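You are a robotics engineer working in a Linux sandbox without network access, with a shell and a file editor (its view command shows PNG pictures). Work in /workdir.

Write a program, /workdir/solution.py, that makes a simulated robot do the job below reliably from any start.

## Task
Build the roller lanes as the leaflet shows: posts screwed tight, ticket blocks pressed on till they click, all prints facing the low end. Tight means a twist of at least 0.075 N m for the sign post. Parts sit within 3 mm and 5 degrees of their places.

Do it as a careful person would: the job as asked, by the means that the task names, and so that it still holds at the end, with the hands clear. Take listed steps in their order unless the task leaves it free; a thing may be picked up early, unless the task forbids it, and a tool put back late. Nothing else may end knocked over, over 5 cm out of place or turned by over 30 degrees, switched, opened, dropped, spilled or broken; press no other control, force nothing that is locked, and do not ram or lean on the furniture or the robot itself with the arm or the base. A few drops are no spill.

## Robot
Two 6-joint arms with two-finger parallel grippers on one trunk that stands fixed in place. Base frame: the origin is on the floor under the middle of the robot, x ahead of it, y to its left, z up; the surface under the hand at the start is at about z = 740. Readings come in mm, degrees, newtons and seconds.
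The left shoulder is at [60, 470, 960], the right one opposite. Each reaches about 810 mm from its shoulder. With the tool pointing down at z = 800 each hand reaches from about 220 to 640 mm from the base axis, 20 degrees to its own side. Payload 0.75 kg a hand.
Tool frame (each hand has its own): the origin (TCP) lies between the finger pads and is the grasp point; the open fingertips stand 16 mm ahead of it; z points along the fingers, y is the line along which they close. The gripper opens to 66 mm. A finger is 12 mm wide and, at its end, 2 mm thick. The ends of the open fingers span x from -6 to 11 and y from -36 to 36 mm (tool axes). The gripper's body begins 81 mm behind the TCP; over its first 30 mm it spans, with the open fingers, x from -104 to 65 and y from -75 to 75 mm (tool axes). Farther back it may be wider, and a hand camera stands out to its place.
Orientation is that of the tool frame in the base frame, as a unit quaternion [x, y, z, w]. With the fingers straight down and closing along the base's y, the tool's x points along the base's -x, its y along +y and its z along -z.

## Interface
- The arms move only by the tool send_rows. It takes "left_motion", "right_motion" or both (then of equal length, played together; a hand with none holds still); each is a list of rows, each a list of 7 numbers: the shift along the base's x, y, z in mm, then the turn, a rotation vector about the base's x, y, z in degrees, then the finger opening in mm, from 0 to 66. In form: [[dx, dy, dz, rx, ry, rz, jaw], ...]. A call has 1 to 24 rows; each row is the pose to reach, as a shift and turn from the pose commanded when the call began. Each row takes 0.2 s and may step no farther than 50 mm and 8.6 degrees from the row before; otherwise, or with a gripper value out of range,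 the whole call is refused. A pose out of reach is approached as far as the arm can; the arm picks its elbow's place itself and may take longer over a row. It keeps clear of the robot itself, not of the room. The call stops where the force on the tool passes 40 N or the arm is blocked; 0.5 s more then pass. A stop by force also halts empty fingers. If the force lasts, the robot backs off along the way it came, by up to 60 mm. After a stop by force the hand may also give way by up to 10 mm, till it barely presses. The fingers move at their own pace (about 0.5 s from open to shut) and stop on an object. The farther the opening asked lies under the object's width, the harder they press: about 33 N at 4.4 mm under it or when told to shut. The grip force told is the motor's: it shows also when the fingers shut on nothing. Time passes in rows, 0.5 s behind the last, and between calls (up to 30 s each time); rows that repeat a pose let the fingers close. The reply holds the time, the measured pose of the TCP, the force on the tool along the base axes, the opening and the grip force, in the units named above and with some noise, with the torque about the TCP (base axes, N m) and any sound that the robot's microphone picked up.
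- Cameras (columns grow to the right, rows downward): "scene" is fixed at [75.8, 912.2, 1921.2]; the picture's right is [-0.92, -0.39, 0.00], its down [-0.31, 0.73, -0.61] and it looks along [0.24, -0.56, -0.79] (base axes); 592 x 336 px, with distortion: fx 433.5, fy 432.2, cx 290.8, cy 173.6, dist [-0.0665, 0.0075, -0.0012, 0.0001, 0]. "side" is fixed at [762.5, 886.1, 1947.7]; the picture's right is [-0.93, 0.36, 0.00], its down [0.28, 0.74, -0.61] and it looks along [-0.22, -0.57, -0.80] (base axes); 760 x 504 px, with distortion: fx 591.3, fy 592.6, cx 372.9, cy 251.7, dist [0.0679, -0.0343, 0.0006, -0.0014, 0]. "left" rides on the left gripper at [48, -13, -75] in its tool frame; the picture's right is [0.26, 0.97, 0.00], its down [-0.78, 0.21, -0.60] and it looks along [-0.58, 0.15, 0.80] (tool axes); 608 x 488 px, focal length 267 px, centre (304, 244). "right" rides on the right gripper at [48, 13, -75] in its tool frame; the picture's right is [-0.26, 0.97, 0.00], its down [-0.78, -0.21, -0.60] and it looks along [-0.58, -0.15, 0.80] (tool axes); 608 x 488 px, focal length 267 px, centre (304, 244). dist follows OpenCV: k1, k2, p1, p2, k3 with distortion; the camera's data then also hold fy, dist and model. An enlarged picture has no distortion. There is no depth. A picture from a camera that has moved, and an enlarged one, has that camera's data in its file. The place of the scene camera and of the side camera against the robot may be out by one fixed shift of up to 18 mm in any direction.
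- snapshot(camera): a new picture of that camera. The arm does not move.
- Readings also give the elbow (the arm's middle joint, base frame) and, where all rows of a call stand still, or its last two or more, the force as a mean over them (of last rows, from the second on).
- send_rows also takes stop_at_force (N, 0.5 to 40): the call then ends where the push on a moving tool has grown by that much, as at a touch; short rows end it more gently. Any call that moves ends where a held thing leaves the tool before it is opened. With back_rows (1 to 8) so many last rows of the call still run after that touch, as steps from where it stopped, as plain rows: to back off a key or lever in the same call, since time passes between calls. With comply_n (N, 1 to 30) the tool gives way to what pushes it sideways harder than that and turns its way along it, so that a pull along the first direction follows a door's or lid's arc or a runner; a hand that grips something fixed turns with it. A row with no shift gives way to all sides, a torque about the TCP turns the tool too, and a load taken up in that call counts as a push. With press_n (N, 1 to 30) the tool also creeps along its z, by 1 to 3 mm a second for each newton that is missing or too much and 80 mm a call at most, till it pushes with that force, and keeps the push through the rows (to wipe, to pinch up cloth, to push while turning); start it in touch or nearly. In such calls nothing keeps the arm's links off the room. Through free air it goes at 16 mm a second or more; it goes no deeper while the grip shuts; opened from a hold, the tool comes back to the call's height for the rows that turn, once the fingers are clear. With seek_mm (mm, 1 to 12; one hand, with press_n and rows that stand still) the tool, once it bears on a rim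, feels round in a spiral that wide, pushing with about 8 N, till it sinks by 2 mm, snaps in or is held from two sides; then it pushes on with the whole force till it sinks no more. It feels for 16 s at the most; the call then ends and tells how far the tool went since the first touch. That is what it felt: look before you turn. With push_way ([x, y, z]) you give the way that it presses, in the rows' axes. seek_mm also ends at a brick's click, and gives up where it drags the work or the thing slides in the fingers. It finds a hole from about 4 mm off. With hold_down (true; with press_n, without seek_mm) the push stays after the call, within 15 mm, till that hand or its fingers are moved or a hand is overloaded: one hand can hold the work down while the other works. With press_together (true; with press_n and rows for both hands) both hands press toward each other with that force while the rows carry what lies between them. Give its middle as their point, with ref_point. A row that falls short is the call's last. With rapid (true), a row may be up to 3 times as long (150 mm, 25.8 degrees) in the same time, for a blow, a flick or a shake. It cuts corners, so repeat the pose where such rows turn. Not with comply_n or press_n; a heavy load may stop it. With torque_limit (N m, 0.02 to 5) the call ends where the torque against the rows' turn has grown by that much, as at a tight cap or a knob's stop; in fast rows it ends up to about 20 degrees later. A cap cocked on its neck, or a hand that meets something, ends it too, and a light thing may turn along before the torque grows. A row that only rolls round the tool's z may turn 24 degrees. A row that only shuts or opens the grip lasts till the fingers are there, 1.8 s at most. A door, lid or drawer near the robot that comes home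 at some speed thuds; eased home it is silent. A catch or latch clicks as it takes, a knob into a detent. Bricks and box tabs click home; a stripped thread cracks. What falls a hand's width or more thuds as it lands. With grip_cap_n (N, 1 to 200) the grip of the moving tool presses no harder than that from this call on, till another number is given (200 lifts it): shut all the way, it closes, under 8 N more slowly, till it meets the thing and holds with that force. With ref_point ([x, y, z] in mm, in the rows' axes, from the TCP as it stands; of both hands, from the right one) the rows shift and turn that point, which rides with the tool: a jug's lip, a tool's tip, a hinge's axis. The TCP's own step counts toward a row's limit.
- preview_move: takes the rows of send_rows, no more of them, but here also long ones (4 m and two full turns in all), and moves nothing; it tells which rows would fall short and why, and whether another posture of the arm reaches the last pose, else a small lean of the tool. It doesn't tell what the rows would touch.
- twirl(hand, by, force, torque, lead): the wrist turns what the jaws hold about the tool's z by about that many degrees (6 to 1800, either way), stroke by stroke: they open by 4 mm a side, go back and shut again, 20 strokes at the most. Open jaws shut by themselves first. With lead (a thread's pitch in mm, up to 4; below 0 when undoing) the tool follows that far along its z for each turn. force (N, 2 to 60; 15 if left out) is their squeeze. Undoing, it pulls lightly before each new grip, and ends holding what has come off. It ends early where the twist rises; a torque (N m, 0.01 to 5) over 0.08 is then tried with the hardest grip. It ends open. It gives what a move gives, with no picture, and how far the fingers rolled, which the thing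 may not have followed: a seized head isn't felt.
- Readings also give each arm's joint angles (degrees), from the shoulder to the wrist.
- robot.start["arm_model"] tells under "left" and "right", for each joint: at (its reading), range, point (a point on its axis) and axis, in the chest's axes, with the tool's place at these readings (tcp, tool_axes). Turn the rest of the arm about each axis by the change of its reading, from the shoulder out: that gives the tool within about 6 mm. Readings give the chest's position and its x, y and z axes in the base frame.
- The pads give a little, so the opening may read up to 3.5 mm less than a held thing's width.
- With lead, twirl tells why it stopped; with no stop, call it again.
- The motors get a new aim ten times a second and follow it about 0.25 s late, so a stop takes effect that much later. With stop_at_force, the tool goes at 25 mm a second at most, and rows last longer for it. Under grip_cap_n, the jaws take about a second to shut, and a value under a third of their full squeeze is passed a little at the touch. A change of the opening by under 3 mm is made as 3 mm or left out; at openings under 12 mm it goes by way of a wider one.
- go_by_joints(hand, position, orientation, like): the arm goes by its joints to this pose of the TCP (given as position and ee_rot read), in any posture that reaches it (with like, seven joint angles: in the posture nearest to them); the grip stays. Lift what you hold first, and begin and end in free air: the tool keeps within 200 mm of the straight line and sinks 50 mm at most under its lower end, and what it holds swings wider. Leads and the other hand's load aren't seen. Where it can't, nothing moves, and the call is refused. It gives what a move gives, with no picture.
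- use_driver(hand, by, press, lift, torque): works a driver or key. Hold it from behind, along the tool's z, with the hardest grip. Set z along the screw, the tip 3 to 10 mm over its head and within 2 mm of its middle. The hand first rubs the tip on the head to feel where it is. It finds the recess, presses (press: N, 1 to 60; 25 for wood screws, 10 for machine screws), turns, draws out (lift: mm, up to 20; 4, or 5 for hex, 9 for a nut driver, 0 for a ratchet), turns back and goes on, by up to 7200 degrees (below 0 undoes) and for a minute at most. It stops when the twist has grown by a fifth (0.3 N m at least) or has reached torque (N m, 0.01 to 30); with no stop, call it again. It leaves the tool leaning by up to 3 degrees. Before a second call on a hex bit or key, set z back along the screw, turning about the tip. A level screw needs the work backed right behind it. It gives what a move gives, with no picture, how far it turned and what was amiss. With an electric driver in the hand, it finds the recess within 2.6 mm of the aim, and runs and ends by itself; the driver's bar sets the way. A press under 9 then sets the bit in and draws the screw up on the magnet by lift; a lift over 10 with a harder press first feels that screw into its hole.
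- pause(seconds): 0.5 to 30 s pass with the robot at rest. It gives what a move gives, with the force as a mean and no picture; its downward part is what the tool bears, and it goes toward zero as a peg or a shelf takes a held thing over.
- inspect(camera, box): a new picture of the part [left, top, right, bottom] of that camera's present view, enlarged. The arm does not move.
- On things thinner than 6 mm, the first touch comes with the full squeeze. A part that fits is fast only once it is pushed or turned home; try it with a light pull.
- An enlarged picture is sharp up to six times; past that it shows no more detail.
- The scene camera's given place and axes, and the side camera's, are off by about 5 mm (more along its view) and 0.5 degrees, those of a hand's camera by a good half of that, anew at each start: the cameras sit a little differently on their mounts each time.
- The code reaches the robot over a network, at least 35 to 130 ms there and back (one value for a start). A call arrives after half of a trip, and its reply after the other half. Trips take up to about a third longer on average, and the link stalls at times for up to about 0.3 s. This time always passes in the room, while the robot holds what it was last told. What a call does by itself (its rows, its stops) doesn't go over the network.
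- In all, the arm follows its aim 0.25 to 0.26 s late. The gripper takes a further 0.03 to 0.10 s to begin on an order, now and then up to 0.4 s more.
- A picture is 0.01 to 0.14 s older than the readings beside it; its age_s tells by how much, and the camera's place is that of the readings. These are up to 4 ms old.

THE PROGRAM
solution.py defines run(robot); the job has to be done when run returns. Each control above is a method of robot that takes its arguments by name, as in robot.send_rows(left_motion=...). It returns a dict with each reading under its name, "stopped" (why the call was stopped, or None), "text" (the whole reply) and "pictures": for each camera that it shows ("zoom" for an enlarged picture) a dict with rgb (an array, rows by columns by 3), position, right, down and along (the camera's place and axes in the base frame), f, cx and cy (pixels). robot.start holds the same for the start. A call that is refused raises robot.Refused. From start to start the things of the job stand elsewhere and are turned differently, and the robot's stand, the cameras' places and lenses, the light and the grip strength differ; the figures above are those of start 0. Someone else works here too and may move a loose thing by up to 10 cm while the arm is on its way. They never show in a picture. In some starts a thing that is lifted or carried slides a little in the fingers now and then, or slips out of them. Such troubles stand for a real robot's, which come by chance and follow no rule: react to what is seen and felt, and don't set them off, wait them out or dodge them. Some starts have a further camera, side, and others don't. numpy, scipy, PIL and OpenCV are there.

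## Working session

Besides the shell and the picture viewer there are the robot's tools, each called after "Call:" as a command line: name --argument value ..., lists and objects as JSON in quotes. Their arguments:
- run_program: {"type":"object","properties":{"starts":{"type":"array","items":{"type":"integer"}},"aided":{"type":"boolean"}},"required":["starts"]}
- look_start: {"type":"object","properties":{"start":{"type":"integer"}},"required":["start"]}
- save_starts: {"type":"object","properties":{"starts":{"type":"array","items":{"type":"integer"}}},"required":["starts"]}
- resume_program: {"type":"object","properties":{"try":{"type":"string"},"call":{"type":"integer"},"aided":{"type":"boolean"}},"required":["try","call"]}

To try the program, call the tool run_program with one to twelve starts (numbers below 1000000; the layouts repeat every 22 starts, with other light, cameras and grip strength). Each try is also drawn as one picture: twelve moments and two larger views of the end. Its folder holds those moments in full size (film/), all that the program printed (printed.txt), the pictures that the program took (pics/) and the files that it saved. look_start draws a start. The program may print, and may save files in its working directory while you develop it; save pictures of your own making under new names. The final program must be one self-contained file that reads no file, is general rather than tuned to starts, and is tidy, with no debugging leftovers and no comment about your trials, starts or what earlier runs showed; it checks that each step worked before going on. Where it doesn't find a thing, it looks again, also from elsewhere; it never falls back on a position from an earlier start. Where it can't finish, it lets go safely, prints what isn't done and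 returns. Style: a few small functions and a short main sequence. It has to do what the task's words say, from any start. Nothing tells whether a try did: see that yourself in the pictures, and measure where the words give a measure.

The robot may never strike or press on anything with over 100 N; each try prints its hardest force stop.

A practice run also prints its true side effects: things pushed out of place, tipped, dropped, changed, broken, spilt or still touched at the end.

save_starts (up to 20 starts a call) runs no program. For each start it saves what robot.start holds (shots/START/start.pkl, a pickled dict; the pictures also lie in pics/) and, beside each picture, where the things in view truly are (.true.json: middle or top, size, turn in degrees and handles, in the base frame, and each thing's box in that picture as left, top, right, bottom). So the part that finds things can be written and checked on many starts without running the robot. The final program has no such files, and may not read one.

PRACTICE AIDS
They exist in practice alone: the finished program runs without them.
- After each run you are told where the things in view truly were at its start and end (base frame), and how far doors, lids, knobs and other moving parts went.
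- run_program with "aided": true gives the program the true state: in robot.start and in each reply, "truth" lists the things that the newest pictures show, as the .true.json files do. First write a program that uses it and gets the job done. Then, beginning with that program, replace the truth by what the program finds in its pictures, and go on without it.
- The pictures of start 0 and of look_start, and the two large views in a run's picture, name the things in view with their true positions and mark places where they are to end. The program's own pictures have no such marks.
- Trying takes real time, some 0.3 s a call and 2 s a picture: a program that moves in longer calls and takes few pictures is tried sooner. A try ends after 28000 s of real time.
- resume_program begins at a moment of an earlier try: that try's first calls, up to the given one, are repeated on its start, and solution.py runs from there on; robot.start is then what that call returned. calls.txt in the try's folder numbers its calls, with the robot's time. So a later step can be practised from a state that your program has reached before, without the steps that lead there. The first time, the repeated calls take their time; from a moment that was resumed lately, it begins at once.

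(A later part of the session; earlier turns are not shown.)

```bash
cd /workdir && cat src/l_fasten.py src/m_main.py dev/common.py
```

```text
# ---------------------------------------------------------------- fastening

def hover(bench, arm, tool, by):
    """Goes over a pose near the deck and gives how the deck is shifted as seen from there."""
    deck = bench.one("deck")
    before = deck.place
    bench.park(bench.other(arm))
    arm.grip(66)
    bench.go(arm, raised(arm, backed(tool, 15), by))
    return sight_fixture(bench, snap(arm), deck) @ inverse(before)


def tiptoe(point, heading, lean, toward):
    """A tool pose that has the lowest corner of the shut finger tips at a point, and that corner."""
    tool, tips = pointing(point, heading, lean, toward), corners((-4, 10), (-2, 2), [17])
    tip = np.average(tips, 0, np.exp(-2 * tips @ tool[2, :3]))
    return tool @ pose(-tip), tip


def press_home(bench, block):
    """Presses a ticket block down with the finger tips, harder and harder, till it clicks."""
    relief = bench.relief()
    pokes = [tiptoe(carry(block.place, 32 * Z), *way)
             for way in itertools.product(range(0, 360, 30), range(0, 61, 10), range(0, 360, 20))]
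    costs = np.array([strain(arm, np.array([tool for tool, _ in pokes]), 20) for arm in bench.arms])
    for side, n in cheapest(costs):
        arm, (tool, tip) = bench.arms[side], pokes[n]
        if relief.admits(shifted(tool, 3 * UP), 0):
            break
    else:
        raise Trouble("no hand can press on the %s" % block.kind.name)
    tool, arm.snapped = hover(bench, arm, tool, 40) @ tool, False
    arm.grip(0)
    lower(arm, tool, tip, 7)
    with suppress(Trouble):
        for force in range(9, 34, 3):
            if not arm.snapped:
                arm.press(-force * UP, tip)
                state(arm, "  press %d %s" % (force, arm.miss(tool, tip)))
    block.fast = arm.snapped
    arm.relax()
    withdraw(arm)


def strokes(arm, post, relief):
    """The runs of tool poses in which an arm can turn a post clockwise, with their costs."""
    for tilt in range(-50, 51, 10):
        tools = post.place @ spins(-Z, 8) @ pose((0, 0, 72), (180, 0, 0)) @ pose(by=tilt * Y) @ pose((-2.5, 0, -6))
        rolls, costs = arm.joints(tools)[:, 5], strain(arm, tools)
        good = [cost < 3 and relief.admits(tool, 30) for cost, tool in zip(costs, tools)] & (abs(rolls - np.roll(rolls, 1)) < 30)
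        for first in range(len(tools)):
            run = (first + np.arange(np.cumprod(np.roll(good, -first))[:22].sum())) % len(tools)
            if len(run) > 4:
                yield costs[run].mean() + 20 / len(run), arm, tools[run]


def screw(bench, post):
    """Turns a post down its stud, stroke by stroke, till the twist says that it is tight."""
    relief = bench.relief(post)
    options = [stroke for arm in bench.arms for stroke in strokes(arm, post, relief)]
    if not options:
        raise Trouble("no hand can turn the post")
    _, arm, stroke = min(options, key=lambda option: option[0])
    say("stroke", arm.side, len(stroke), angle(stroke[0, :3, 2], -UP))
    count, twists, lead = len(stroke), [], np.zeros(6)
    stroke = hover(bench, arm, stroke[count // 2], 55) @ stroke
    path, strokes_per_turn = arm.joints(stroke), 45 / (count - 1)
    arm.grip(34)
    arm.line(stroke[count // 2], pace=10)
    arm.follow(path[count // 2:])
    back, forth = np.reshape(arm.aims([*path[::-1], *path] * 2)[2 * count:], (2, count, 6))
    push = [arm.effort(q, -2 * UP, (0, 0, 0)) for q in path]
    for _ in range(round(9 * strokes_per_turn)):
        arm.send(back + lead)
        lead += 0.6 * (path[0] - arm.offsets - arm.read)
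        start = arm.miss(stroke[0])
        if length(arm.miss(stroke[0]) * [1, 1, 0.4]) > 2:
            say("  empty", start)
            arm.send(forth + lead)
            continue
        arm.grip(0)
        arm.send(forth + lead + push)
        if not 11 < arm.width < 17 or length(arm.miss(stroke[-1])) > 9:
            raise Trouble("the fingers are not true on the post")
        twists.append(arm.reply[arm.side + "_torque"][2])
        state(arm, "  stroke %d %s %s" % (8 * len(twists) * (count - 1), start, arm.miss(stroke[-1])))
        arm.grip(34)
        turns = len(twists) / strokes_per_turn
        if turns > 7 or turns > 3.6 and np.median(twists[-3:]) > np.median(twists[:round(2 * strokes_per_turn)]) + 0.07:
            post.fast = True
            break
    withdraw(arm)
    check_seat(bench, arm, post)


# ---------------------------------------------------------------- moving the deck

DECK_GYRATION = 110
SEATS = [("post", [flat(x, STUD_LINE, 0) for x in LANES]), ("rail", [flat(x, 0, 0) for x in RAIL_LINES]),
         ("roller", [flat(x, *axle) for axle in AXLES for x in LANES]),
         ("yellow block", [flat(LANES[0], PIN_LINE, 0)]), ("orange block", [flat(LANES[1], PIN_LINE, 0)]),
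         ("stop", [flat(x, STOP_LINE, 6) for x in LANES]), ("header", [flat(0, STUD_LINE, 100)])]


def in_order(deck):
    """The kinds and seats in the leaflet's order; within a step the far seats come first."""
    return [(name, seat) for name, seats in SEATS for seat in sorted(seats, key=lambda s: -(deck.place @ s)[0, 3])]


def working_poses(deck):
    """For each seat the tool poses, in the deck's frame, that can fill it when its turn comes, and their costs."""
    built = [deck]
    for name, seat in in_order(deck):
        kind, relief = KINDS[name], Relief(built, TABLE)
        ks = [k for k, tool in enumerate(deck.place @ seat @ kind.grips)
              if tool[2, 2] < -0.4 and relief.admits(tool, kind.opening(k, 7)) and kind.fits(k)]
        built.append(Thing(kind, seat, deck))
        yield seat @ kind.grips[ks], kind.costs[ks], kind.entry + 15


def sweep(start, end):
    return filled(cells(np.vstack([carry(where, DECK.solids[0]) for where in (start, end)])))


def best_spot(bench):
    """The pose near its own in which the deck's hardest seat is easiest to fill and far parts have room."""
    deck = bench.one("deck")
    here, poses = deck.place, list(working_poses(deck))
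    blocked = grown(np.uint8((heights(bench.all("mat") + bench.all("holder"), bench.ground) > TABLE) | (bench.table == 0)), 5)
    blocked, askance = blocked * (1 - sweep(here, here)), (yaw_of(here) + 45) % 90 - 45

    far = [thing for thing in bench.loose() if min(length((thing.middle - arm.shoulder)[:2]) for arm in bench.arms) > 660]

    def hardest(where):
        gaps = [DECK.distance(carry(inverse(where) @ thing.place, thing.shape.cloud)).min() for thing in far]
        seats = [min((strain(arm, where @ tools, lift) + costs).min() for arm in bench.arms) for tools, costs, lift in poses]
        return max(*seats, 6 - min(gaps, default=60) / 10)

    best = hardest(here) - 2, here
    for step in sorted(itertools.product(range(-130, -20, 6), range(-96, 97, 12), (0, -askance)), key=length):
        there, toll = shifted(here @ flat(0, 0, 0, step[2]), (*step[:2], 0)), length(step) / 80
        if toll + 1 < best[0] and not (blocked * sweep(here, there)).any():
            best = min(best, (hardest(there) + toll, there), key=lambda spot: spot[0])
    say("spot", hardest(here), best[0], step_of(here), step_of(best[1]))
    return best[1]


def take_peg(bench, peg, by):
    """Pinches a peg of the deck, if possible with the jaws closing along the pull; gives the arm that has it."""
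    deck = bench.one("deck")
    relief = bench.relief(deck)
    tools = np.array([tiptoe(carry(deck.place, peg) + turn(toward * UP) @ (-2, 0, 2), toward + flip, lean, toward)[0]
                      for toward in range(0, 360, 15) for flip in (0, 180) for lean in (15, 25, 35, 45)])
    costs = [strain(arm, tools, 40) + strain(arm, pose(by) @ tools) + 2 * abs(tools[:, 1, 1]) for arm in bench.arms]
    for side, n in cheapest(np.array(costs), 2 * DEAR):
        if all(relief.admits(tool, 24) for tool in (tools[n], shifted(tools[n], by), backed(tools[n], 50))):
            arm = bench.arms[side]
            close_on(arm, hover(bench, arm, backed(tools[n], 35), 20) @ tools[n], 24, 8, "deck's peg")
            return arm
    raise Trouble("no hand can take hold of the deck")


def dragged(deck, peg, by):
    """Where the deck comes to lie when a peg is drawn along the table: it trails like a cart."""
    for _ in range(4):
        lever = deck[:3, :3] @ peg
        swing = np.degrees(np.cross(lever, by / 4) / (DECK_GYRATION ** 2 + lever @ lever))
        deck = shifted(about(carry(deck, peg), swing) @ deck, by / 4)
    return deck


def astray(deck, goal):
    return length(carry(deck - goal, DECK.solids[0])).mean()


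def pull_deck(bench, goal):
    """Draws the deck a hand's width toward a pose, by the near peg that suits this best."""
    deck, pull = bench.one("deck"), np.zeros(3)
    stage = between(deck.place, goal, 1 / np.ceil(astray(deck.place, goal) / 45))
    pegs = sorted(corners(LANES, (STUD_LINE, PIN_LINE), [0]), key=lambda peg: carry(deck.place, peg)[0])[:2]
    peg, by = min(itertools.product(pegs, lattice((48, 48, 0), (25, 25, 1))),
                  key=lambda way: astray(dragged(deck.place, *way), stage))
    arm = take_peg(bench, peg, by)
    start = arm.tool
    for share in (0.25, 0.5, 0.75, 1, 1, 1, 1, 1):
        tool = shifted(start, share * by)
        if length(arm.miss(tool)[:2]) > 3:
            arm.line(tool, 5, pull)
            pull += 0.4 * arm.miss(tool) * [1, 1, 0]
            state(arm, "  pull %s %s" % (arm.miss(tool), pull))
    arm.relax()
    deck.local = dragged(deck.place, peg, -arm.miss(start) * [1, 1, 0])
    arm.grip(24)
    arm.line(backed(arm.tool, 50), pace=10)
    arm.grip(66)
    arm.line(raised(arm, arm.tool, 70))
    sight_fixture(bench, snap(arm), deck)
    say("  pulled", peg, by, step_of(deck.place), astray(deck.place, goal))


def hemmed_in(bench, thing):
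    """Whether a loose part would be hard to take once the unit stands."""
    deck = bench.one("deck")
    unit_parts = [Thing(KINDS[name], seat, deck) for name, seat in in_order(deck)[:-1]]
    relief = Relief(unit_parts + [other for other in bench.things if not other.kind.entry], bench.ground)
    takes = [Takes(arm, thing, relief, True) for arm in bench.arms]
    return not any(take.grip(n, k) for take in takes for n, k in cheapest(take.costs, 2.5))


def make_room(bench):
    """Brings the deck and the loose parts within easy reach, after laying aside what is in the deck's way."""
    deck, goal = bench.one("deck"), best_spot(bench)
    way = grown(sweep(deck.place, goal) * (1 - grown(sweep(deck.place, deck.place), 4)), 24)
    for thing in bench.loose():
        if (way * (heights([thing]) > TABLE)).any():
            move_aside(bench, thing, way)
    for _ in range(5):
        if astray(deck.place, goal) > 14:
            pull_deck(bench, goal)
    for thing in sorted(bench.loose(), key=lambda thing: thing.middle[0]):
        if hemmed_in(bench, thing):
            move_aside(bench, thing)
    deck.fast = True


# ---------------------------------------------------------------- the job

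FASTENINGS = {"post": screw, "yellow block": press_home, "orange block": press_home}


def stand_back(bench):
    """Frees both hands from whatever they were doing; a part that is still held stays in the hand."""
    for arm in sorted(bench.arms, key=lambda arm: bool(bench.held(arm))):
        with suppress(Trouble):
            arm.mishaps.append(arm.tool)
            arm.relax()
            if bench.held(arm) and arm.width < 1.2:
                bench.things.remove(bench.held(arm))
            if bench.held(arm):
                arm.line(raised(arm, arm.tool, 40), pace=6)
            elif length(arm.miss(arm.home)) > 30:
                arm.grip(min(arm.width + 12, 66) if arm.jaw == 0 else arm.jaw)
                withdraw(arm)
    for arm in bench.arms:
        bench.park(arm)


def look_over(bench):
    """Finds out anew where everything is; the first time the arms are calibrated as well."""
    if bench.things:
        stand_back(bench)
    else:
        for arm in bench.arms:
            snap(arm)
            arm.swing(arm.home)
    views = overview(bench)
    if not bench.things:
        learn_arms(bench, views)
    take_stock(bench, views)
    checkpoint(bench, "stock")


def undone(bench):
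    """The steps of the leaflet that are still open."""
    for name, seat in in_order(bench.one("deck")):
        thing = bench.seated(name, seat)
        if not thing or (name in FASTENINGS and not thing.fast):
            yield name, seat, thing


def build(bench):
    if not bench.one("deck").fast:
        make_room(bench)
        checkpoint(bench, "deck")
    while step := next(undone(bench), None):
        name, seat, thing = step
        if thing:
            FASTENINGS[name](bench, thing)
        else:
            install(bench, name, seat)
        if thing and not thing.fast:
            raise Trouble("the %s isn't fast" % name)
        bench.troubles = 0
        checkpoint(bench, name)
    for arm in bench.arms:
        bench.park(arm)


def run(robot):
    bench = Bench(robot)
    while bench.troubles < 5:
        try:
            look_over(bench)
            return build(bench)
        except (Trouble, robot.Refused) as trouble:
            print("trouble:", trouble)
            bench.troubles += 1
import pickle, time, os, traceback
np.set_printoptions(precision=2, suppress=True, linewidth=200)
LOG=[]
out=open('out.txt','w')
CALLS=[0]; T0=time.time()
def say(*a): print(*a,file=out,flush=True)
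def slim(r): return {a:b for a,b in r.items() if a not in('pictures','truth','arm_model')}
def state(A,tag=''):
    r=A.reply; say(tag,'F',A.force,'M',r[A.side+'_torque'],'w',A.width,r[A.side+'_grasp_force'],r['stopped'] or '',words(r))
def words(r):
    return ' | '.join(l for l in r['text'].split('\n') if not l.startswith(('left_','right_','chest','truth','clock','stopped: None','right joints allow','left joints allow')))[:400]
SHOWN=[0]
def show(views,things,hiders=()):
    ims=[]
    for view in views:
        im=(255*(view.rgb[:,:,::-1]/255.)**.75).astype(np.uint8)
        for shape,where in things:
            P,D=view.samples(shape,where,hiders,6)
            for u in view.pixels(carry(inverse(view.camera)@where,P)): cv2.circle(im,(int(u[0]*16),int(u[1]*16)),12,(0,0,255),-1,cv2.LINE_AA,4)
        ims.append(cv2.resize(im,(im.shape[1]*488//im.shape[0],488)))
    LOG.append(dict(kind='show',n=SHOWN[0]+1,places=[w for _,w in things]))
    SHOWN[0]+=1; cv2.imwrite('s%03d.jpg'%SHOWN[0],np.hstack(ims)); say('    [s%03d]'%SHOWN[0])
_snap=snap
def snap(A,box=None,tag=''):
    v=_snap(A,box)
    LOG.append(dict(kind='pic',side=A.side,read=A.read.copy(),width=A.width,tag=tag,n=SHOWN[0]+1,pic=dict(rgb=cv2.imencode('.jpg',v.rgb,[1,97])[1],f=v.focal,cx=v.centre[0]+.5,cy=v.centre[1]+.5,**dict(zip(('right','down','along','position'),(A.forward(A.read)@pose(A.mounts[-1][:3],A.mounts[-1][3:]))[:3].T))))); return v
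START=os.getcwd().split('start')[-1]
class Spy:
    def __init__(s,robot): s.robot=robot; s.start=robot.start; s.Refused=robot.Refused; s.last=robot.start
    def __getattr__(s,name):
        def call(**k):
            CALLS[0]+=1; r=s.last=getattr(s.robot,name)(**k); w=words(r)
            if name=='send_rows' and w: say('    <%d>'%CALLS[0],w)
            return r
        return call
NAMES={'post':'sign post','rail':'side rail','roller':'roller','stop':'front stop','header':'header sign','yellow block':'block','orange block':'block'}
def audit(B,tag):
    if 'truth' not in B.robot.start or not B.things: return
    T=B.robot.snapshot(camera='scene')['truth']; D=[t for t in T if t['name']=='lane deck']
    if not D: return say('  AUDIT no deck')
    d=B.one('deck').place; yaw=D[0]['yaw']; d2=flat(*D[0]['centre'][:2],DECK_TOP,yaw)
    say('  AUDIT deck',step_of(inverse(d)@d2),[(t['name'],carry(inverse(d2),t['centre']).round().tolist(),(t['yaw']-yaw+90)%360-90,t['tilt']) for t in T if NAMES.get(tag,'?') in t['name'] and abs(carry(inverse(d2),t['centre'])[:2]).max()<145])
def census(B):
    if 'truth' not in B.robot.start or not B.things: return
    T=B.robot.snapshot(camera='scene')['truth']; d=inverse(B.one('deck').place); odd=[]
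    for t in T:
        own=[x for x in B.things if NAMES.get(x.kind.name,'?') in t['name'] and x.kind.entry]
        if own and (m:=min(length(x.middle-t['centre']) for x in own))>9: odd.append((t['name'],np.round(t['centre']).tolist(),'deck',carry(d,t['centre']).round().tolist(),t['yaw'],t['tilt'],round(m)))
    say('  CENSUS',len(T),odd)
def checkpoint(B,tag=''):
    robot=B.robot
    audit(B,tag) if tag not in('stock','deck') else census(B)
    if 'clock' not in robot.last: robot.pause(seconds=0.5)
    say('== call',CALLS[0],'clock',robot.last['clock'],'real %.0f'%(time.time()-T0),tag); keep=[(A.reply,) for A in B.arms]
    B.robot=None
    for A in B.arms: A.robot=None; A.reply=None
    things=B.things; index=lambda f:None if f is None else f.side if isinstance(f,Arm) else things.index(f)
    d=dict(calls=CALLS[0],arms=[dict(A.__dict__) for A in B.arms],bench={k:v for k,v in B.__dict__.items() if k not in('arms','things')},things=[(t.kind.name,index(t.fixture),{k:v for k,v in t.__dict__.items() if k not in('kind','shape','fixture')}) for t in things])
    pickle.dump(d,open('/workdir/tmp/ck/%s_%.2f.pkl'%(START,robot.last['clock']),'wb')); pickle.dump(d,open('ck%04d.pkl'%CALLS[0],'wb'))
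    B.robot=robot
    for A,(r,) in zip(B.arms,keep): A.robot=robot; A.reply=r
def restore(B,d):
    for A,own in zip(B.arms,d['arms']): A.__dict__.update({k:v for k,v in own.items() if k not in('robot','reply')})
    B.__dict__.update({k:v for k,v in d['bench'].items() if k!='robot'}); B.things=[Thing(KINDS[n],None) for n,_,_ in d['things']]
    for t,(_,f,own) in zip(B.things,d['things']): t.__dict__.update(own); t.fixture=None if f is None else B.arms[f=='right'] if isinstance(f,str) else B.things[f]
    CALLS[0]=d['calls']
def setup(robot):
    B=Bench(robot); name='/workdir/tmp/ck/%s_%.2f.pkl'%(START,robot.start['clock'])
    if robot.start['clock']>0: restore(B,pickle.load(open(name,'rb'))); return B
    look_over(B); return B
def main(robot):
    B=Bench(robot); fresh=robot.start['clock']>0
    if fresh: restore(B,pickle.load(open('/workdir/tmp/ck/%s_%.2f.pkl'%(START,robot.start['clock']),'rb')))
    total=0
    while B.troubles<3 and total<6:
        try:
            if not fresh: look_over(B)
            fresh=False; build(B); say('DONE troubles',total); print('DONE',total); return
        except (Trouble,robot.Refused) as t:
            say('TROUBLE',t,[(f.name,f.lineno) for f in traceback.extract_tb(t.__traceback__)][1:]); B.troubles+=1; total+=1; fresh=False
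            for A in B.arms: show([snap(A)],[])
            census(B)
    say('GAVE UP'); print('GAVE UP')
_take=Arm.take
def take(self,reply):
    _take(self,reply)
    if hasattr(self,'aim'): LOG.append(dict(kind='take',side=self.side,aim=self.aim.copy(),read=self.read.copy(),r=slim(reply),call=CALLS[0]))
Arm.take=take
def run(robot):
    try: main(Spy(robot))
    except Exception: say(traceback.format_exc()); print(traceback.format_exc()[-300:])
    finally: pickle.dump(LOG,open('log.pkl','wb'))
def peek(A,name):
    if 'truth' in A.robot.start:
        T=A.robot.snapshot(camera='scene')['truth']; say('      TRUE',[(t['centre'],t['yaw'],t['tilt']) for t in T if t['name']==name])
```

```bash
cd /workdir && cat src/a_geom.py src/b_shapes.py src/c_parts.py src/d_arm.py
```

```text
"""Builds the roller lane unit with two soft arms, guided by the hand cameras.

Lengths are in mm, angles in degrees, poses are 4x4 matrices in the base frame.
"""
import itertools
from collections import namedtuple
from contextlib import suppress
from copy import copy
from functools import cached_property, lru_cache

import cv2
import numpy as np
from scipy.optimize import least_squares
from scipy.spatial import ConvexHull
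from scipy.spatial.transform import Rotation

TABLE = 740.0
X, Y, Z = np.eye(3)
UP = Z


class Trouble(Exception):
    """A step did not work out."""


# ---------------------------------------------------------------- geometry

def turn(vector):
    return Rotation.from_rotvec(np.radians(vector)).as_matrix()


def turn_of(matrix):
    return np.degrees(Rotation.from_matrix(matrix[..., :3, :3]).as_rotvec())


def pose(place=(0, 0, 0), by=(0, 0, 0)):
    """A pose from a place and a rotation vector or matrix."""
    result = np.eye(4)
    result[:3, 3] = place
    result[:3, :3] = by if np.ndim(by) == 2 else turn(by)
    return result


def flat(x, y, z, yaw=0.0):
    return pose((x, y, z), (0, 0, yaw))


def yaw_of(where):
    return np.degrees(np.arctan2(where[1, 0], where[0, 0]))


def inverse(where):
    return pose(-where[:3, :3].T @ where[:3, 3], where[:3, :3].T)


def carry(where, points):
    return np.asarray(points, float) @ where[:3, :3].T + where[:3, 3]


def shifted(where, by):
    return pose(where[:3, 3] + by, where[:3, :3])


def backed(tool, by):
    return tool @ pose((0, 0, -by))


def step_of(where):
    return np.r_[where[:3, 3], turn_of(where)]


def stepped(where, step):
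    return where @ pose(step[:3], step[3:])


def between(a, b, share):
    return pose(a[:3, 3] + share * (b[:3, 3] - a[:3, 3]), turn(share * turn_of(b @ inverse(a))) @ a[:3, :3])


def length(vector):
    return np.linalg.norm(vector, axis=-1)


def unit(vector):
    return np.asarray(vector) / np.maximum(length(vector), 1e-9)[..., None]


def angle(a, b):
    return np.degrees(np.arccos(np.clip(unit(a) @ unit(b), -1, 1)))


def about(point, vector):
    """A turn about an axis through a point, to put in front of a pose."""
    return pose(point, vector) @ pose(-np.asarray(point, float))


def pointing(place, heading, lean=0.0, toward=0.0):
    """A tool pose: fingers down, camera looking along heading, fingers leaning toward a bearing."""
    upright = turn((0, 0, heading)) @ np.diag([-1.0, 1.0, -1.0])
    return pose(place, turn(turn((0, 0, toward)) @ [0, -lean, 0]) @ upright)




# ---------------------------------------------------------------- shapes

class Shape:
    """Convex solids that hide and block, and the edges that a camera sees on them.

    An edge is two ends and two face normals; with normals it shows only as an outline.
    """

    def __init__(self, solids=(), edges=()):
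        self.solids, self.edges = [np.array(s, float) for s in solids], np.reshape(edges, (-1, 4, 3))

    def __add__(self, other):
        return Shape(self.solids + other.solids, np.vstack([self.edges, other.edges]))

    def at(self, where):
        edges = self.edges @ where[:3, :3].T
        edges[:, :2] += where[:3, 3]
        return Shape([carry(where, s) for s in self.solids], edges)

    @cached_property
    def planes(self):
        faces = [np.unique(ConvexHull(s).equations.round(3), axis=0) for s in self.solids]
        planes = np.tile([0, 0, 0, -1e3], (len(faces), max(map(len, faces)), 1))
        for row, face in zip(planes, faces):
            row[:len(face)] = face
        return planes

    @cached_property
    def cloud(self):
        """Points along the ridges of the solids."""
        points = []
        for solid in self.solids:
            hull = ConvexHull(solid)
            for face, others in enumerate(hull.neighbors):
                for other in others[others > face]:
                    if hull.equations[face, :3] @ hull.equations[other, :3] < 0.999:
                        a, b = solid[np.intersect1d(hull.simplices[face], hull.simplices[other])]
                        points += list(np.linspace(a, b, int(length(b - a) / 7) + 2))
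        return np.unique(np.round(points, 2), axis=0)

    def hides(self, eye, points):
        height = (self.planes[..., :3] @ eye + self.planes[..., 3])[..., None]
        slope = self.planes[..., :3] @ (points - eye).T
        share = -height / np.where(abs(slope) < 1e-9, 1e-9, slope)
        enter = np.where(slope <= -1e-9, share, 0).max(1).clip(0)
        leave = np.where(slope > -1e-9, share, 1).min(1).clip(None, 1)
        return ((leave - enter) * length(points - eye) > 0.7).any(0)

    def distance(self, points):
        return (self.planes[..., :3] @ points.T + self.planes[..., 3:]).max(1).min(0)


def lines(pairs):
    return Shape(edges=[(a, b, (0, 0, 0), (0, 0, 0)) for a, b in pairs])


def loop(points):
    return lines(zip(points, np.roll(points, -1, axis=0)))


def corners(xs, ys, zs):
    return np.array(list(itertools.product(xs, ys, zs)), float)


def rectangle(xs, ys, z):
    return loop(corners(xs, ys, [z])[[0, 1, 3, 2]])


def box(xs, ys, zs):
    points = corners(xs, ys, zs)
    return (Shape([points]) + rectangle(xs, ys, zs[0]) + rectangle(xs, ys, zs[1])
            + lines(zip(points[::2], points[1::2])))


def ring(radius, z, sides=24, first=0.0):
    turns = 2 * np.pi * (np.arange(sides) + first) / sides
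    return np.c_[radius * np.cos(turns), radius * np.sin(turns), np.full(sides, z)]


def round_part(*profile):
    """A convex body of revolution about z, from pairs of radius and height."""
    shape = Shape([np.vstack([ring(r, z, 12) for r, z in profile])])
    for (r0, z0), (r1, z1) in zip(profile, profile[1:]):
        normals = [ring(z1 - z0, r0 - r1, first=half) for half in (-0.5, 0.5)]
        shape += Shape(edges=np.stack([ring(r0, z0), ring(r1, z1), *normals], 1))
    return sum((loop(ring(r, z)) for r, z in profile), shape)


def comb(half, top, floor):
    """A plate across x that stands on a floor, from the (y, z) points of its upper outline."""
    outline = [(top[0][0], floor), *top, (top[-1][0], floor)]
    sides = [np.insert(outline, 0, x, axis=1) for x in (-half, half)]
    strips = [[(x, y, z) for x in (-half, half) for y, high in pair for z in (floor, high)]
              for pair in zip(top, top[1:]) if pair[1][0] > pair[0][0]]
    return Shape(strips) + loop(sides[0]) + loop(sides[1]) + lines(zip(*sides))


# ---------------------------------------------------------------- the gripper and the parts

@lru_cache(maxsize=64)
def fingers(opening):
    tip = np.vstack([corners((-4, 10), (-1, 2.5), [17]), corners((-16, 21), (3, 22), [-40])])
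    root = np.vstack([corners((-17, 26), (3, 25), (-42, -55)), corners((-17, 22), (4, 27), (-38, -72))])
    return Shape([(part + [0, opening / 2, 0]) * [1, side, 1] for part in (tip, root) for side in (-1, 1)])


def rail_top():
    points = [(-105, 53), (-102.5, 55.5), (-99, 55.5), (-96.5, 53), (-96.5, 5), (-91.5, 5), (-91.5, 53),
              (-89, 55.5), (-83, 55.5)]
    for y, z in AXLES:
        points += [(y - 6, z + 13.5), (y - 3.5, z + 11), (y - 3.5, z - 3), (y + 3.5, z - 3), (y + 3.5, z + 11),
                   (y + 6, z + 13.5)]
    return points + [(102.5, 46.5), (105, 44)]


DECK_TOP, HOLDER_TOP = TABLE + 21.0, TABLE + 16.0
LANES, RAIL_LINES, STUD_LINE, PIN_LINE, STOP_LINE = (-48, 48), (-96, 0, 96), 126, -127, -94
AXLES = [(-60 + 48 * k, 18 + 5 * k) for k in range(4)]

STUD, PIN = round_part((4, 0), (4, 10.5), (3, 11.5)), round_part((4, 0), (4, 10), (2.5, 14))
DECK = sum([rectangle((x - 5.5, x + 5.5), ys, 0) for x in RAIL_LINES for ys in ((37.5, 82.5), (-79.5, -50.5))]
           + [peg.at(flat(x, y, 0)) for peg, y in ((STUD, STUD_LINE), (PIN, PIN_LINE)) for x in LANES],
           box((-112, 112), (-140, 140), (-18, 0)))
HOLDER = box((-20, 240), (-110, 110), (-16, 0))
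MAT = box((-100, 100), (-125, 125), (0, 6))
RAIL = comb(8, rail_top(), 0)
POST = round_part((7.5, 0), (7.5, 100)) + round_part((4, 100), (4, 115.5), (2.5, 119))
STOP = box((-46, 46), (-2, 2), (0, 60)) + box((-39, 39), (-4.4, 4.4), (38.2, 45.8))
ROLLER = (round_part((9.5, -38.5), (11, -37), (11, 37), (9.5, 38.5))
          + round_part((3, 38.5), (3, 46)) + round_part((3, -46), (3, -38.5))).at(pose(by=(0, 90, 0)))
LABEL = (loop([(-27.4, -9, 1.8), (27.4, -9, 1.8), (27.4, -9, 30), (-27.4, -9, 30)])
         + lines([((-27.4, -9, 10.4), (-7.2, -9, 10.4)), ((-7.2, -9, 8.4), (27.4, -9, 8.4))]))
SEAM = corners((-30, 30), (-9, 9), [10])[[0, 1, 3, 2]]
BLOCK = box((-30, 30), (-9, 9), (0, 32)) + LABEL + lines(zip(SEAM, SEAM[1:])) + loop(ring(4.3, 0))
HEADER = sum([loop(ring(4.3, z) + [x, 0, 0]) for x in LANES for z in (0, 12)],
             box((-95, 95), (-14, -10), (0, 50)) + box((-95, 95), (-10, 10), (0, 12)))
# ---------------------------------------------------------------- arms

ELBOW, FOREARM, HAND = np.array([59.55, 0.0, 300.0]), 300.0, 199.7
FRICTION = np.array([0.18, 1.1, 0.45, 0.15, 0.22, 0.2])
SOFTNESS = np.array([0.38, 0.38, 0.15, 0.9, 0.3, 0.9])
LOWEST, HIGHEST = np.array([-60, -60, 14, -115, 14, -172]), np.array([140, 71.5, 170, 115, 123, 172])
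REACH = 603.0
KNUCKLES = np.array([(-100, 0, -100, 1), (60, 0, -90, 1), (0, 70, -95, 1), (0, -70, -95, 1), (0, 0, -200, 1)])
TRUNK, TRUNK_GAP = np.array([-14, 116, 715]), 247


def spin(axis, degrees):
    c, s = np.cos(np.radians(degrees)), np.sin(np.radians(degrees))
    return np.array([[c, 0, s], [0, 1, 0], [-s, 0, c]] if axis == "y" else [[c, -s, 0], [s, c, 0], [0, 0, 1]])


class Arm:
    """One arm: its kinematics, its calibration and moves that allow for sag and friction."""

    def __init__(self, robot, side):
        self.robot, self.side = robot, side
        self.sign = 1 if side == "left" else -1
        self.shoulder = np.array([60.0, 470.0 * self.sign, 960.0])
        self.home = pointing((280, 470 * self.sign, 1060), 0)
        self.offsets, self.mount_error, self.mounts, self.mishaps = np.zeros(6), np.zeros(6), [], []
        self.band, self.slack = FRICTION.copy(), np.array([0, -0.6, 0, 0, 0, 0.0])
        self.take(robot.start)
        self.aim = self.read + self.sag(self.read) + self.band * self.slack
        self.jaw, self.wood, self.snapped = 66.0, (0.2, -0.35, 5.07), False

    def chain(self, q):
        """The tool's pose, the joints' axes and points on them."""
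        base = spin("z", -self.sign * q[0])
        elbow = self.shoulder + base @ spin("y", q[1]) @ ELBOW
        fore = base @ spin("y", q[1] + q[2])
        wrist = elbow + FOREARM * fore[:, 2]
        hand = fore @ spin("z", -self.sign * q[3]) @ spin("y", q[4])
        tool = pose(wrist + HAND * hand[:, 2], hand @ spin("z", -self.sign * q[5]))
        axes = [-self.sign * UP, base[:, 1], base[:, 1], -self.sign * fore[:, 2], hand[:, 1], -self.sign * hand[:, 2]]
        return tool, np.array(axes), np.array([self.shoulder, self.shoulder, elbow, wrist, wrist, wrist])

    def forward(self, q):
        return self.chain(q)[0]

    def jacobian(self, q):
        tool, axes, points = self.chain(q)
        return np.vstack([np.radians(np.cross(axes, tool[:3, 3] - points).T), axes.T])

    def stretch(self, tool):
        return length(tool[..., :3, 3] - HAND * tool[..., :3, 2] - self.shoulder)

    def joints(self, tool):
        x, y, z = (tool[..., :3, 3] - HAND * tool[..., :3, 2] - self.shoulder).T
        upper, kink = length(ELBOW), np.arctan2(ELBOW[0], ELBOW[2])
        bend = np.arccos(np.clip((x * x + y * y + z * z - upper ** 2 - FOREARM ** 2) / (2 * upper * FOREARM), -1, 1))
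        lift = np.arctan2(np.hypot(x, y), z) - np.arctan2(FOREARM * np.sin(bend), upper + FOREARM * np.cos(bend))
        bearing = np.arctan2(y, x)
        rest = Rotation.from_euler("YZ", -np.stack([lift + bend, bearing], -1)).as_matrix() @ tool[..., :3, :3]
        return np.degrees(np.stack([
            -self.sign * bearing, lift - kink, bend + kink, -self.sign * np.arctan2(rest[..., 1, 2], rest[..., 0, 2]),
            np.arccos(np.clip(rest[..., 2, 2], -1, 1)), -self.sign * np.arctan2(rest[..., 2, 1], -rest[..., 2, 0])], -1))

    def spare(self, tool):
        """How far a pose lies inside the arm's range and off the trunk, in mm or in degrees of a joint."""
        q, stretch = self.joints(tool) - self.offsets, self.stretch(tool)
        gap = length((abs(KNUCKLES @ np.swapaxes(tool, -1, -2))[..., :3] - TRUNK).clip(0)).min(-1) - TRUNK_GAP
        return np.min([np.minimum(q - LOWEST, HIGHEST - q).min(-1), REACH - stretch, stretch - 200, gap], 0)

    def sag(self, q):
        _, _, points = self.chain(q)
        elbow, wrist = length(points[2:4, :2] - self.shoulder[:2])
        return np.array([0, -0.0028 * wrist - 0.0002 * elbow, -0.001 * (wrist - elbow), 0, 0, 0])

    def take(self, reply):
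        self.reply, self.width = reply, reply[self.side + "_width"]
        self.force = np.array(reply[self.side + "_force"])
        q = np.delete(reply[self.side + "_joint angles"], 2)
        told = pose(reply[self.side + "_position"], Rotation.from_quat(reply[self.side + "_ee_rot"]).as_matrix())
        model, weight = self.forward(q), np.repeat([10.0, 14.0], 3)
        miss = np.r_[told[:3, 3] - model[:3, 3], turn_of(told @ inverse(model))]
        jac = self.jacobian(q) * weight[:, None]
        self.read = q + np.linalg.solve(jac.T @ jac + np.eye(6) / 0.04 ** 2, jac.T @ (miss * weight))

    @property
    def tool(self):
        return self.forward(self.read + self.offsets)

    place = tool

    @property
    def lens(self):
        """The camera's pose in the tool frame."""
        told = np.mean(self.mounts[:12], axis=0)
        return stepped(pose(told[:3], told[3:]), self.mount_error)

    def rows(self, aims):
        """Takes as many joint aims off a list as one call can play, and gives their rows."""
        start = last = self.forward(self.aim)
        rows = []
        while aims and len(rows) < 22:
            self.aim = aims.pop(0)
            goal = self.forward(self.aim)
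            parts = int(max(length(goal[:3, 3] - last[:3, 3]) / 48, length(turn_of(goal @ inverse(last))) / 8.3)) + 1
            for row in (between(last, goal, (k + 1) / parts) for k in range(parts)):
                rows.append(np.r_[row[:3, 3] - start[:3, 3], turn_of(row @ inverse(start)), self.jaw].tolist())
            last = goal
        return rows

    def heed(self, reply):
        self.take(reply)
        self.snapped |= "snap" in reply["text"]
        if reply["stopped"]:
            self.slack = np.zeros(6)
            self.aim = self.read + self.sag(self.read)
            raise Trouble("the %s arm was stopped: %s" % (self.side, reply["stopped"]))

    def send(self, aims):
        aims = list(aims)
        while aims:
            self.heed(self.robot.send_rows(**{self.side + "_motion": self.rows(aims)}))

    def effort(self, q, force, point):
        """How far the joints' aims must lead for the hand to push with a force at a point of the tool."""
        tool, axes, points = self.chain(q)
        return SOFTNESS * (np.cross(axes, carry(tool, point) - points) @ force) / 1000

    def aims(self, path, push=None, point=(0, 0, 0)):
        """The aims that lead the arm along true joint angles, pushing with a force if one is given."""
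        last, aims = self.read, []
        for q in path:
            q = q - self.offsets
            self.slack = np.clip(self.slack + (q - last) / 0.06, -1, 1)
            aims.append(q + self.sag(q) + self.band * self.slack + (0 if push is None else self.effort(q, push, point)))
            last = q
        return aims

    def follow(self, path, push=None, point=(0, 0, 0)):
        """Follows true joint angles; in free air the end reading corrects the account of the aim."""
        before = self.read
        self.send(self.aims(path, push, point))
        if push is None:
            loose = np.clip((self.aim - self.read - self.sag(self.read)) / self.band, -1, 1)
            self.slack = np.where((abs(self.read - before) > 0.12) & (abs(self.slack) > 0.99), self.slack, loose)
            self.aim = self.read + self.sag(self.read) + self.band * self.slack

    def line(self, goal, pace=25.0, push=None, point=(0, 0, 0)):
        start = self.tool
        rows = max(length(goal[:3, 3] - start[:3, 3]) / pace, length(turn_of(goal @ inverse(start))) / 6)
        self.follow([self.joints(between(start, goal, s)) for s in eased(rows)], push, point)

    def swing(self, *goals, pace=35.0):
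        """Goes through some poses, straight in its joints."""
        start, path = self.read + self.offsets, []
        for end in map(self.joints, goals):
            marks = [self.forward(q) for q in np.linspace(start, end, 6)]
            rows = sum(max(length(b[:3, 3] - a[:3, 3]) / pace, length(turn_of(b @ inverse(a))) / 7.5)
                       for a, b in zip(marks, marks[1:]))
            path += [start + s * (end - start) for s in eased(rows)]
            start = end
        self.follow(path)

    def miss(self, goal, point=(0, 0, 0)):
        return carry(goal, point) - carry(self.tool, point)

    def settle(self, goal, within=0.7, point=(0, 0, 0), tries=8):
        """Nudges the arm till a point that rides with the tool is at its goal."""
        for _ in range(tries):
            if length(self.miss(goal, point)) < within and length(turn_of(goal @ inverse(self.tool))) < 0.8:
                return True
            self.follow([self.joints(goal)])
        return False

    def approach(self, goal, point=(0, 0, 0), within=0.5, tries=8, way=-UP):
        """Comes to a pose one way with all joints' play taken up, anew till a point of the tool is in line."""
        q = self.joints(goal)
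        run = q - self.joints(shifted(goal, -9 * way))
        ways = np.where(run < 0, -1, 1)
        run = ways * np.maximum(abs(run), [0.5, 0.5, 0.8, 1, 1, 1])
        aim = q - self.offsets + self.sag(q)
        for n in range(tries):
            self.send([aim - share * run + self.band * ways * (1 if share < 1 else -1)
                       for share in (1, 1, 0.7, 0.4, 0.15, 0)])
            self.slack = 1.0 * ways
            miss = self.miss(goal, point)
            if length(np.cross(miss, way)) < within * (1 + n / 10) and abs(miss @ way) < 1.5:
                break
            aim = aim + (q - self.offsets - self.read) / (n + 1.5)

    def advance(self, start, goal, pace):
        """Goes on from one pose to the next with the lead that the aim has now."""
        path = np.array([between(start, goal, s) for s in eased(length((goal - start)[:3, 3]) / pace)])
        self.send(self.aim + self.joints(path) - self.joints(start))

    def press(self, force, point=(0, 0, 0)):
        """Pushes with about this force from where the hand stands."""
        lead = self.effort(self.read, force, point)
        aim = self.read + self.sag(self.read) + lead + self.band * np.clip(lead / 0.2, -1, 1)
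        self.send(np.linspace(self.aim, aim, 5)[1:])

    def relax(self):
        self.slack = np.zeros(6)
        self.send(np.linspace(self.aim, self.read + self.sag(self.read), 3)[1:])

    def grip(self, jaw):
        if jaw != self.jaw:
            self.jaw = float(np.clip(jaw, 0, 66))
            self.send([self.aim] * (1 if jaw else 2))


def eased(rows):
    """Shares of a move, with a soft start and end."""
    if rows <= 0.3:
        return [1.0]
    count = int(np.ceil(rows)) + 2
    speed = np.minimum(np.minimum(np.arange(1, count + 1) / 2, np.arange(count, 0, -1) / 3), 1)
    return np.cumsum(speed) / speed.sum()
```

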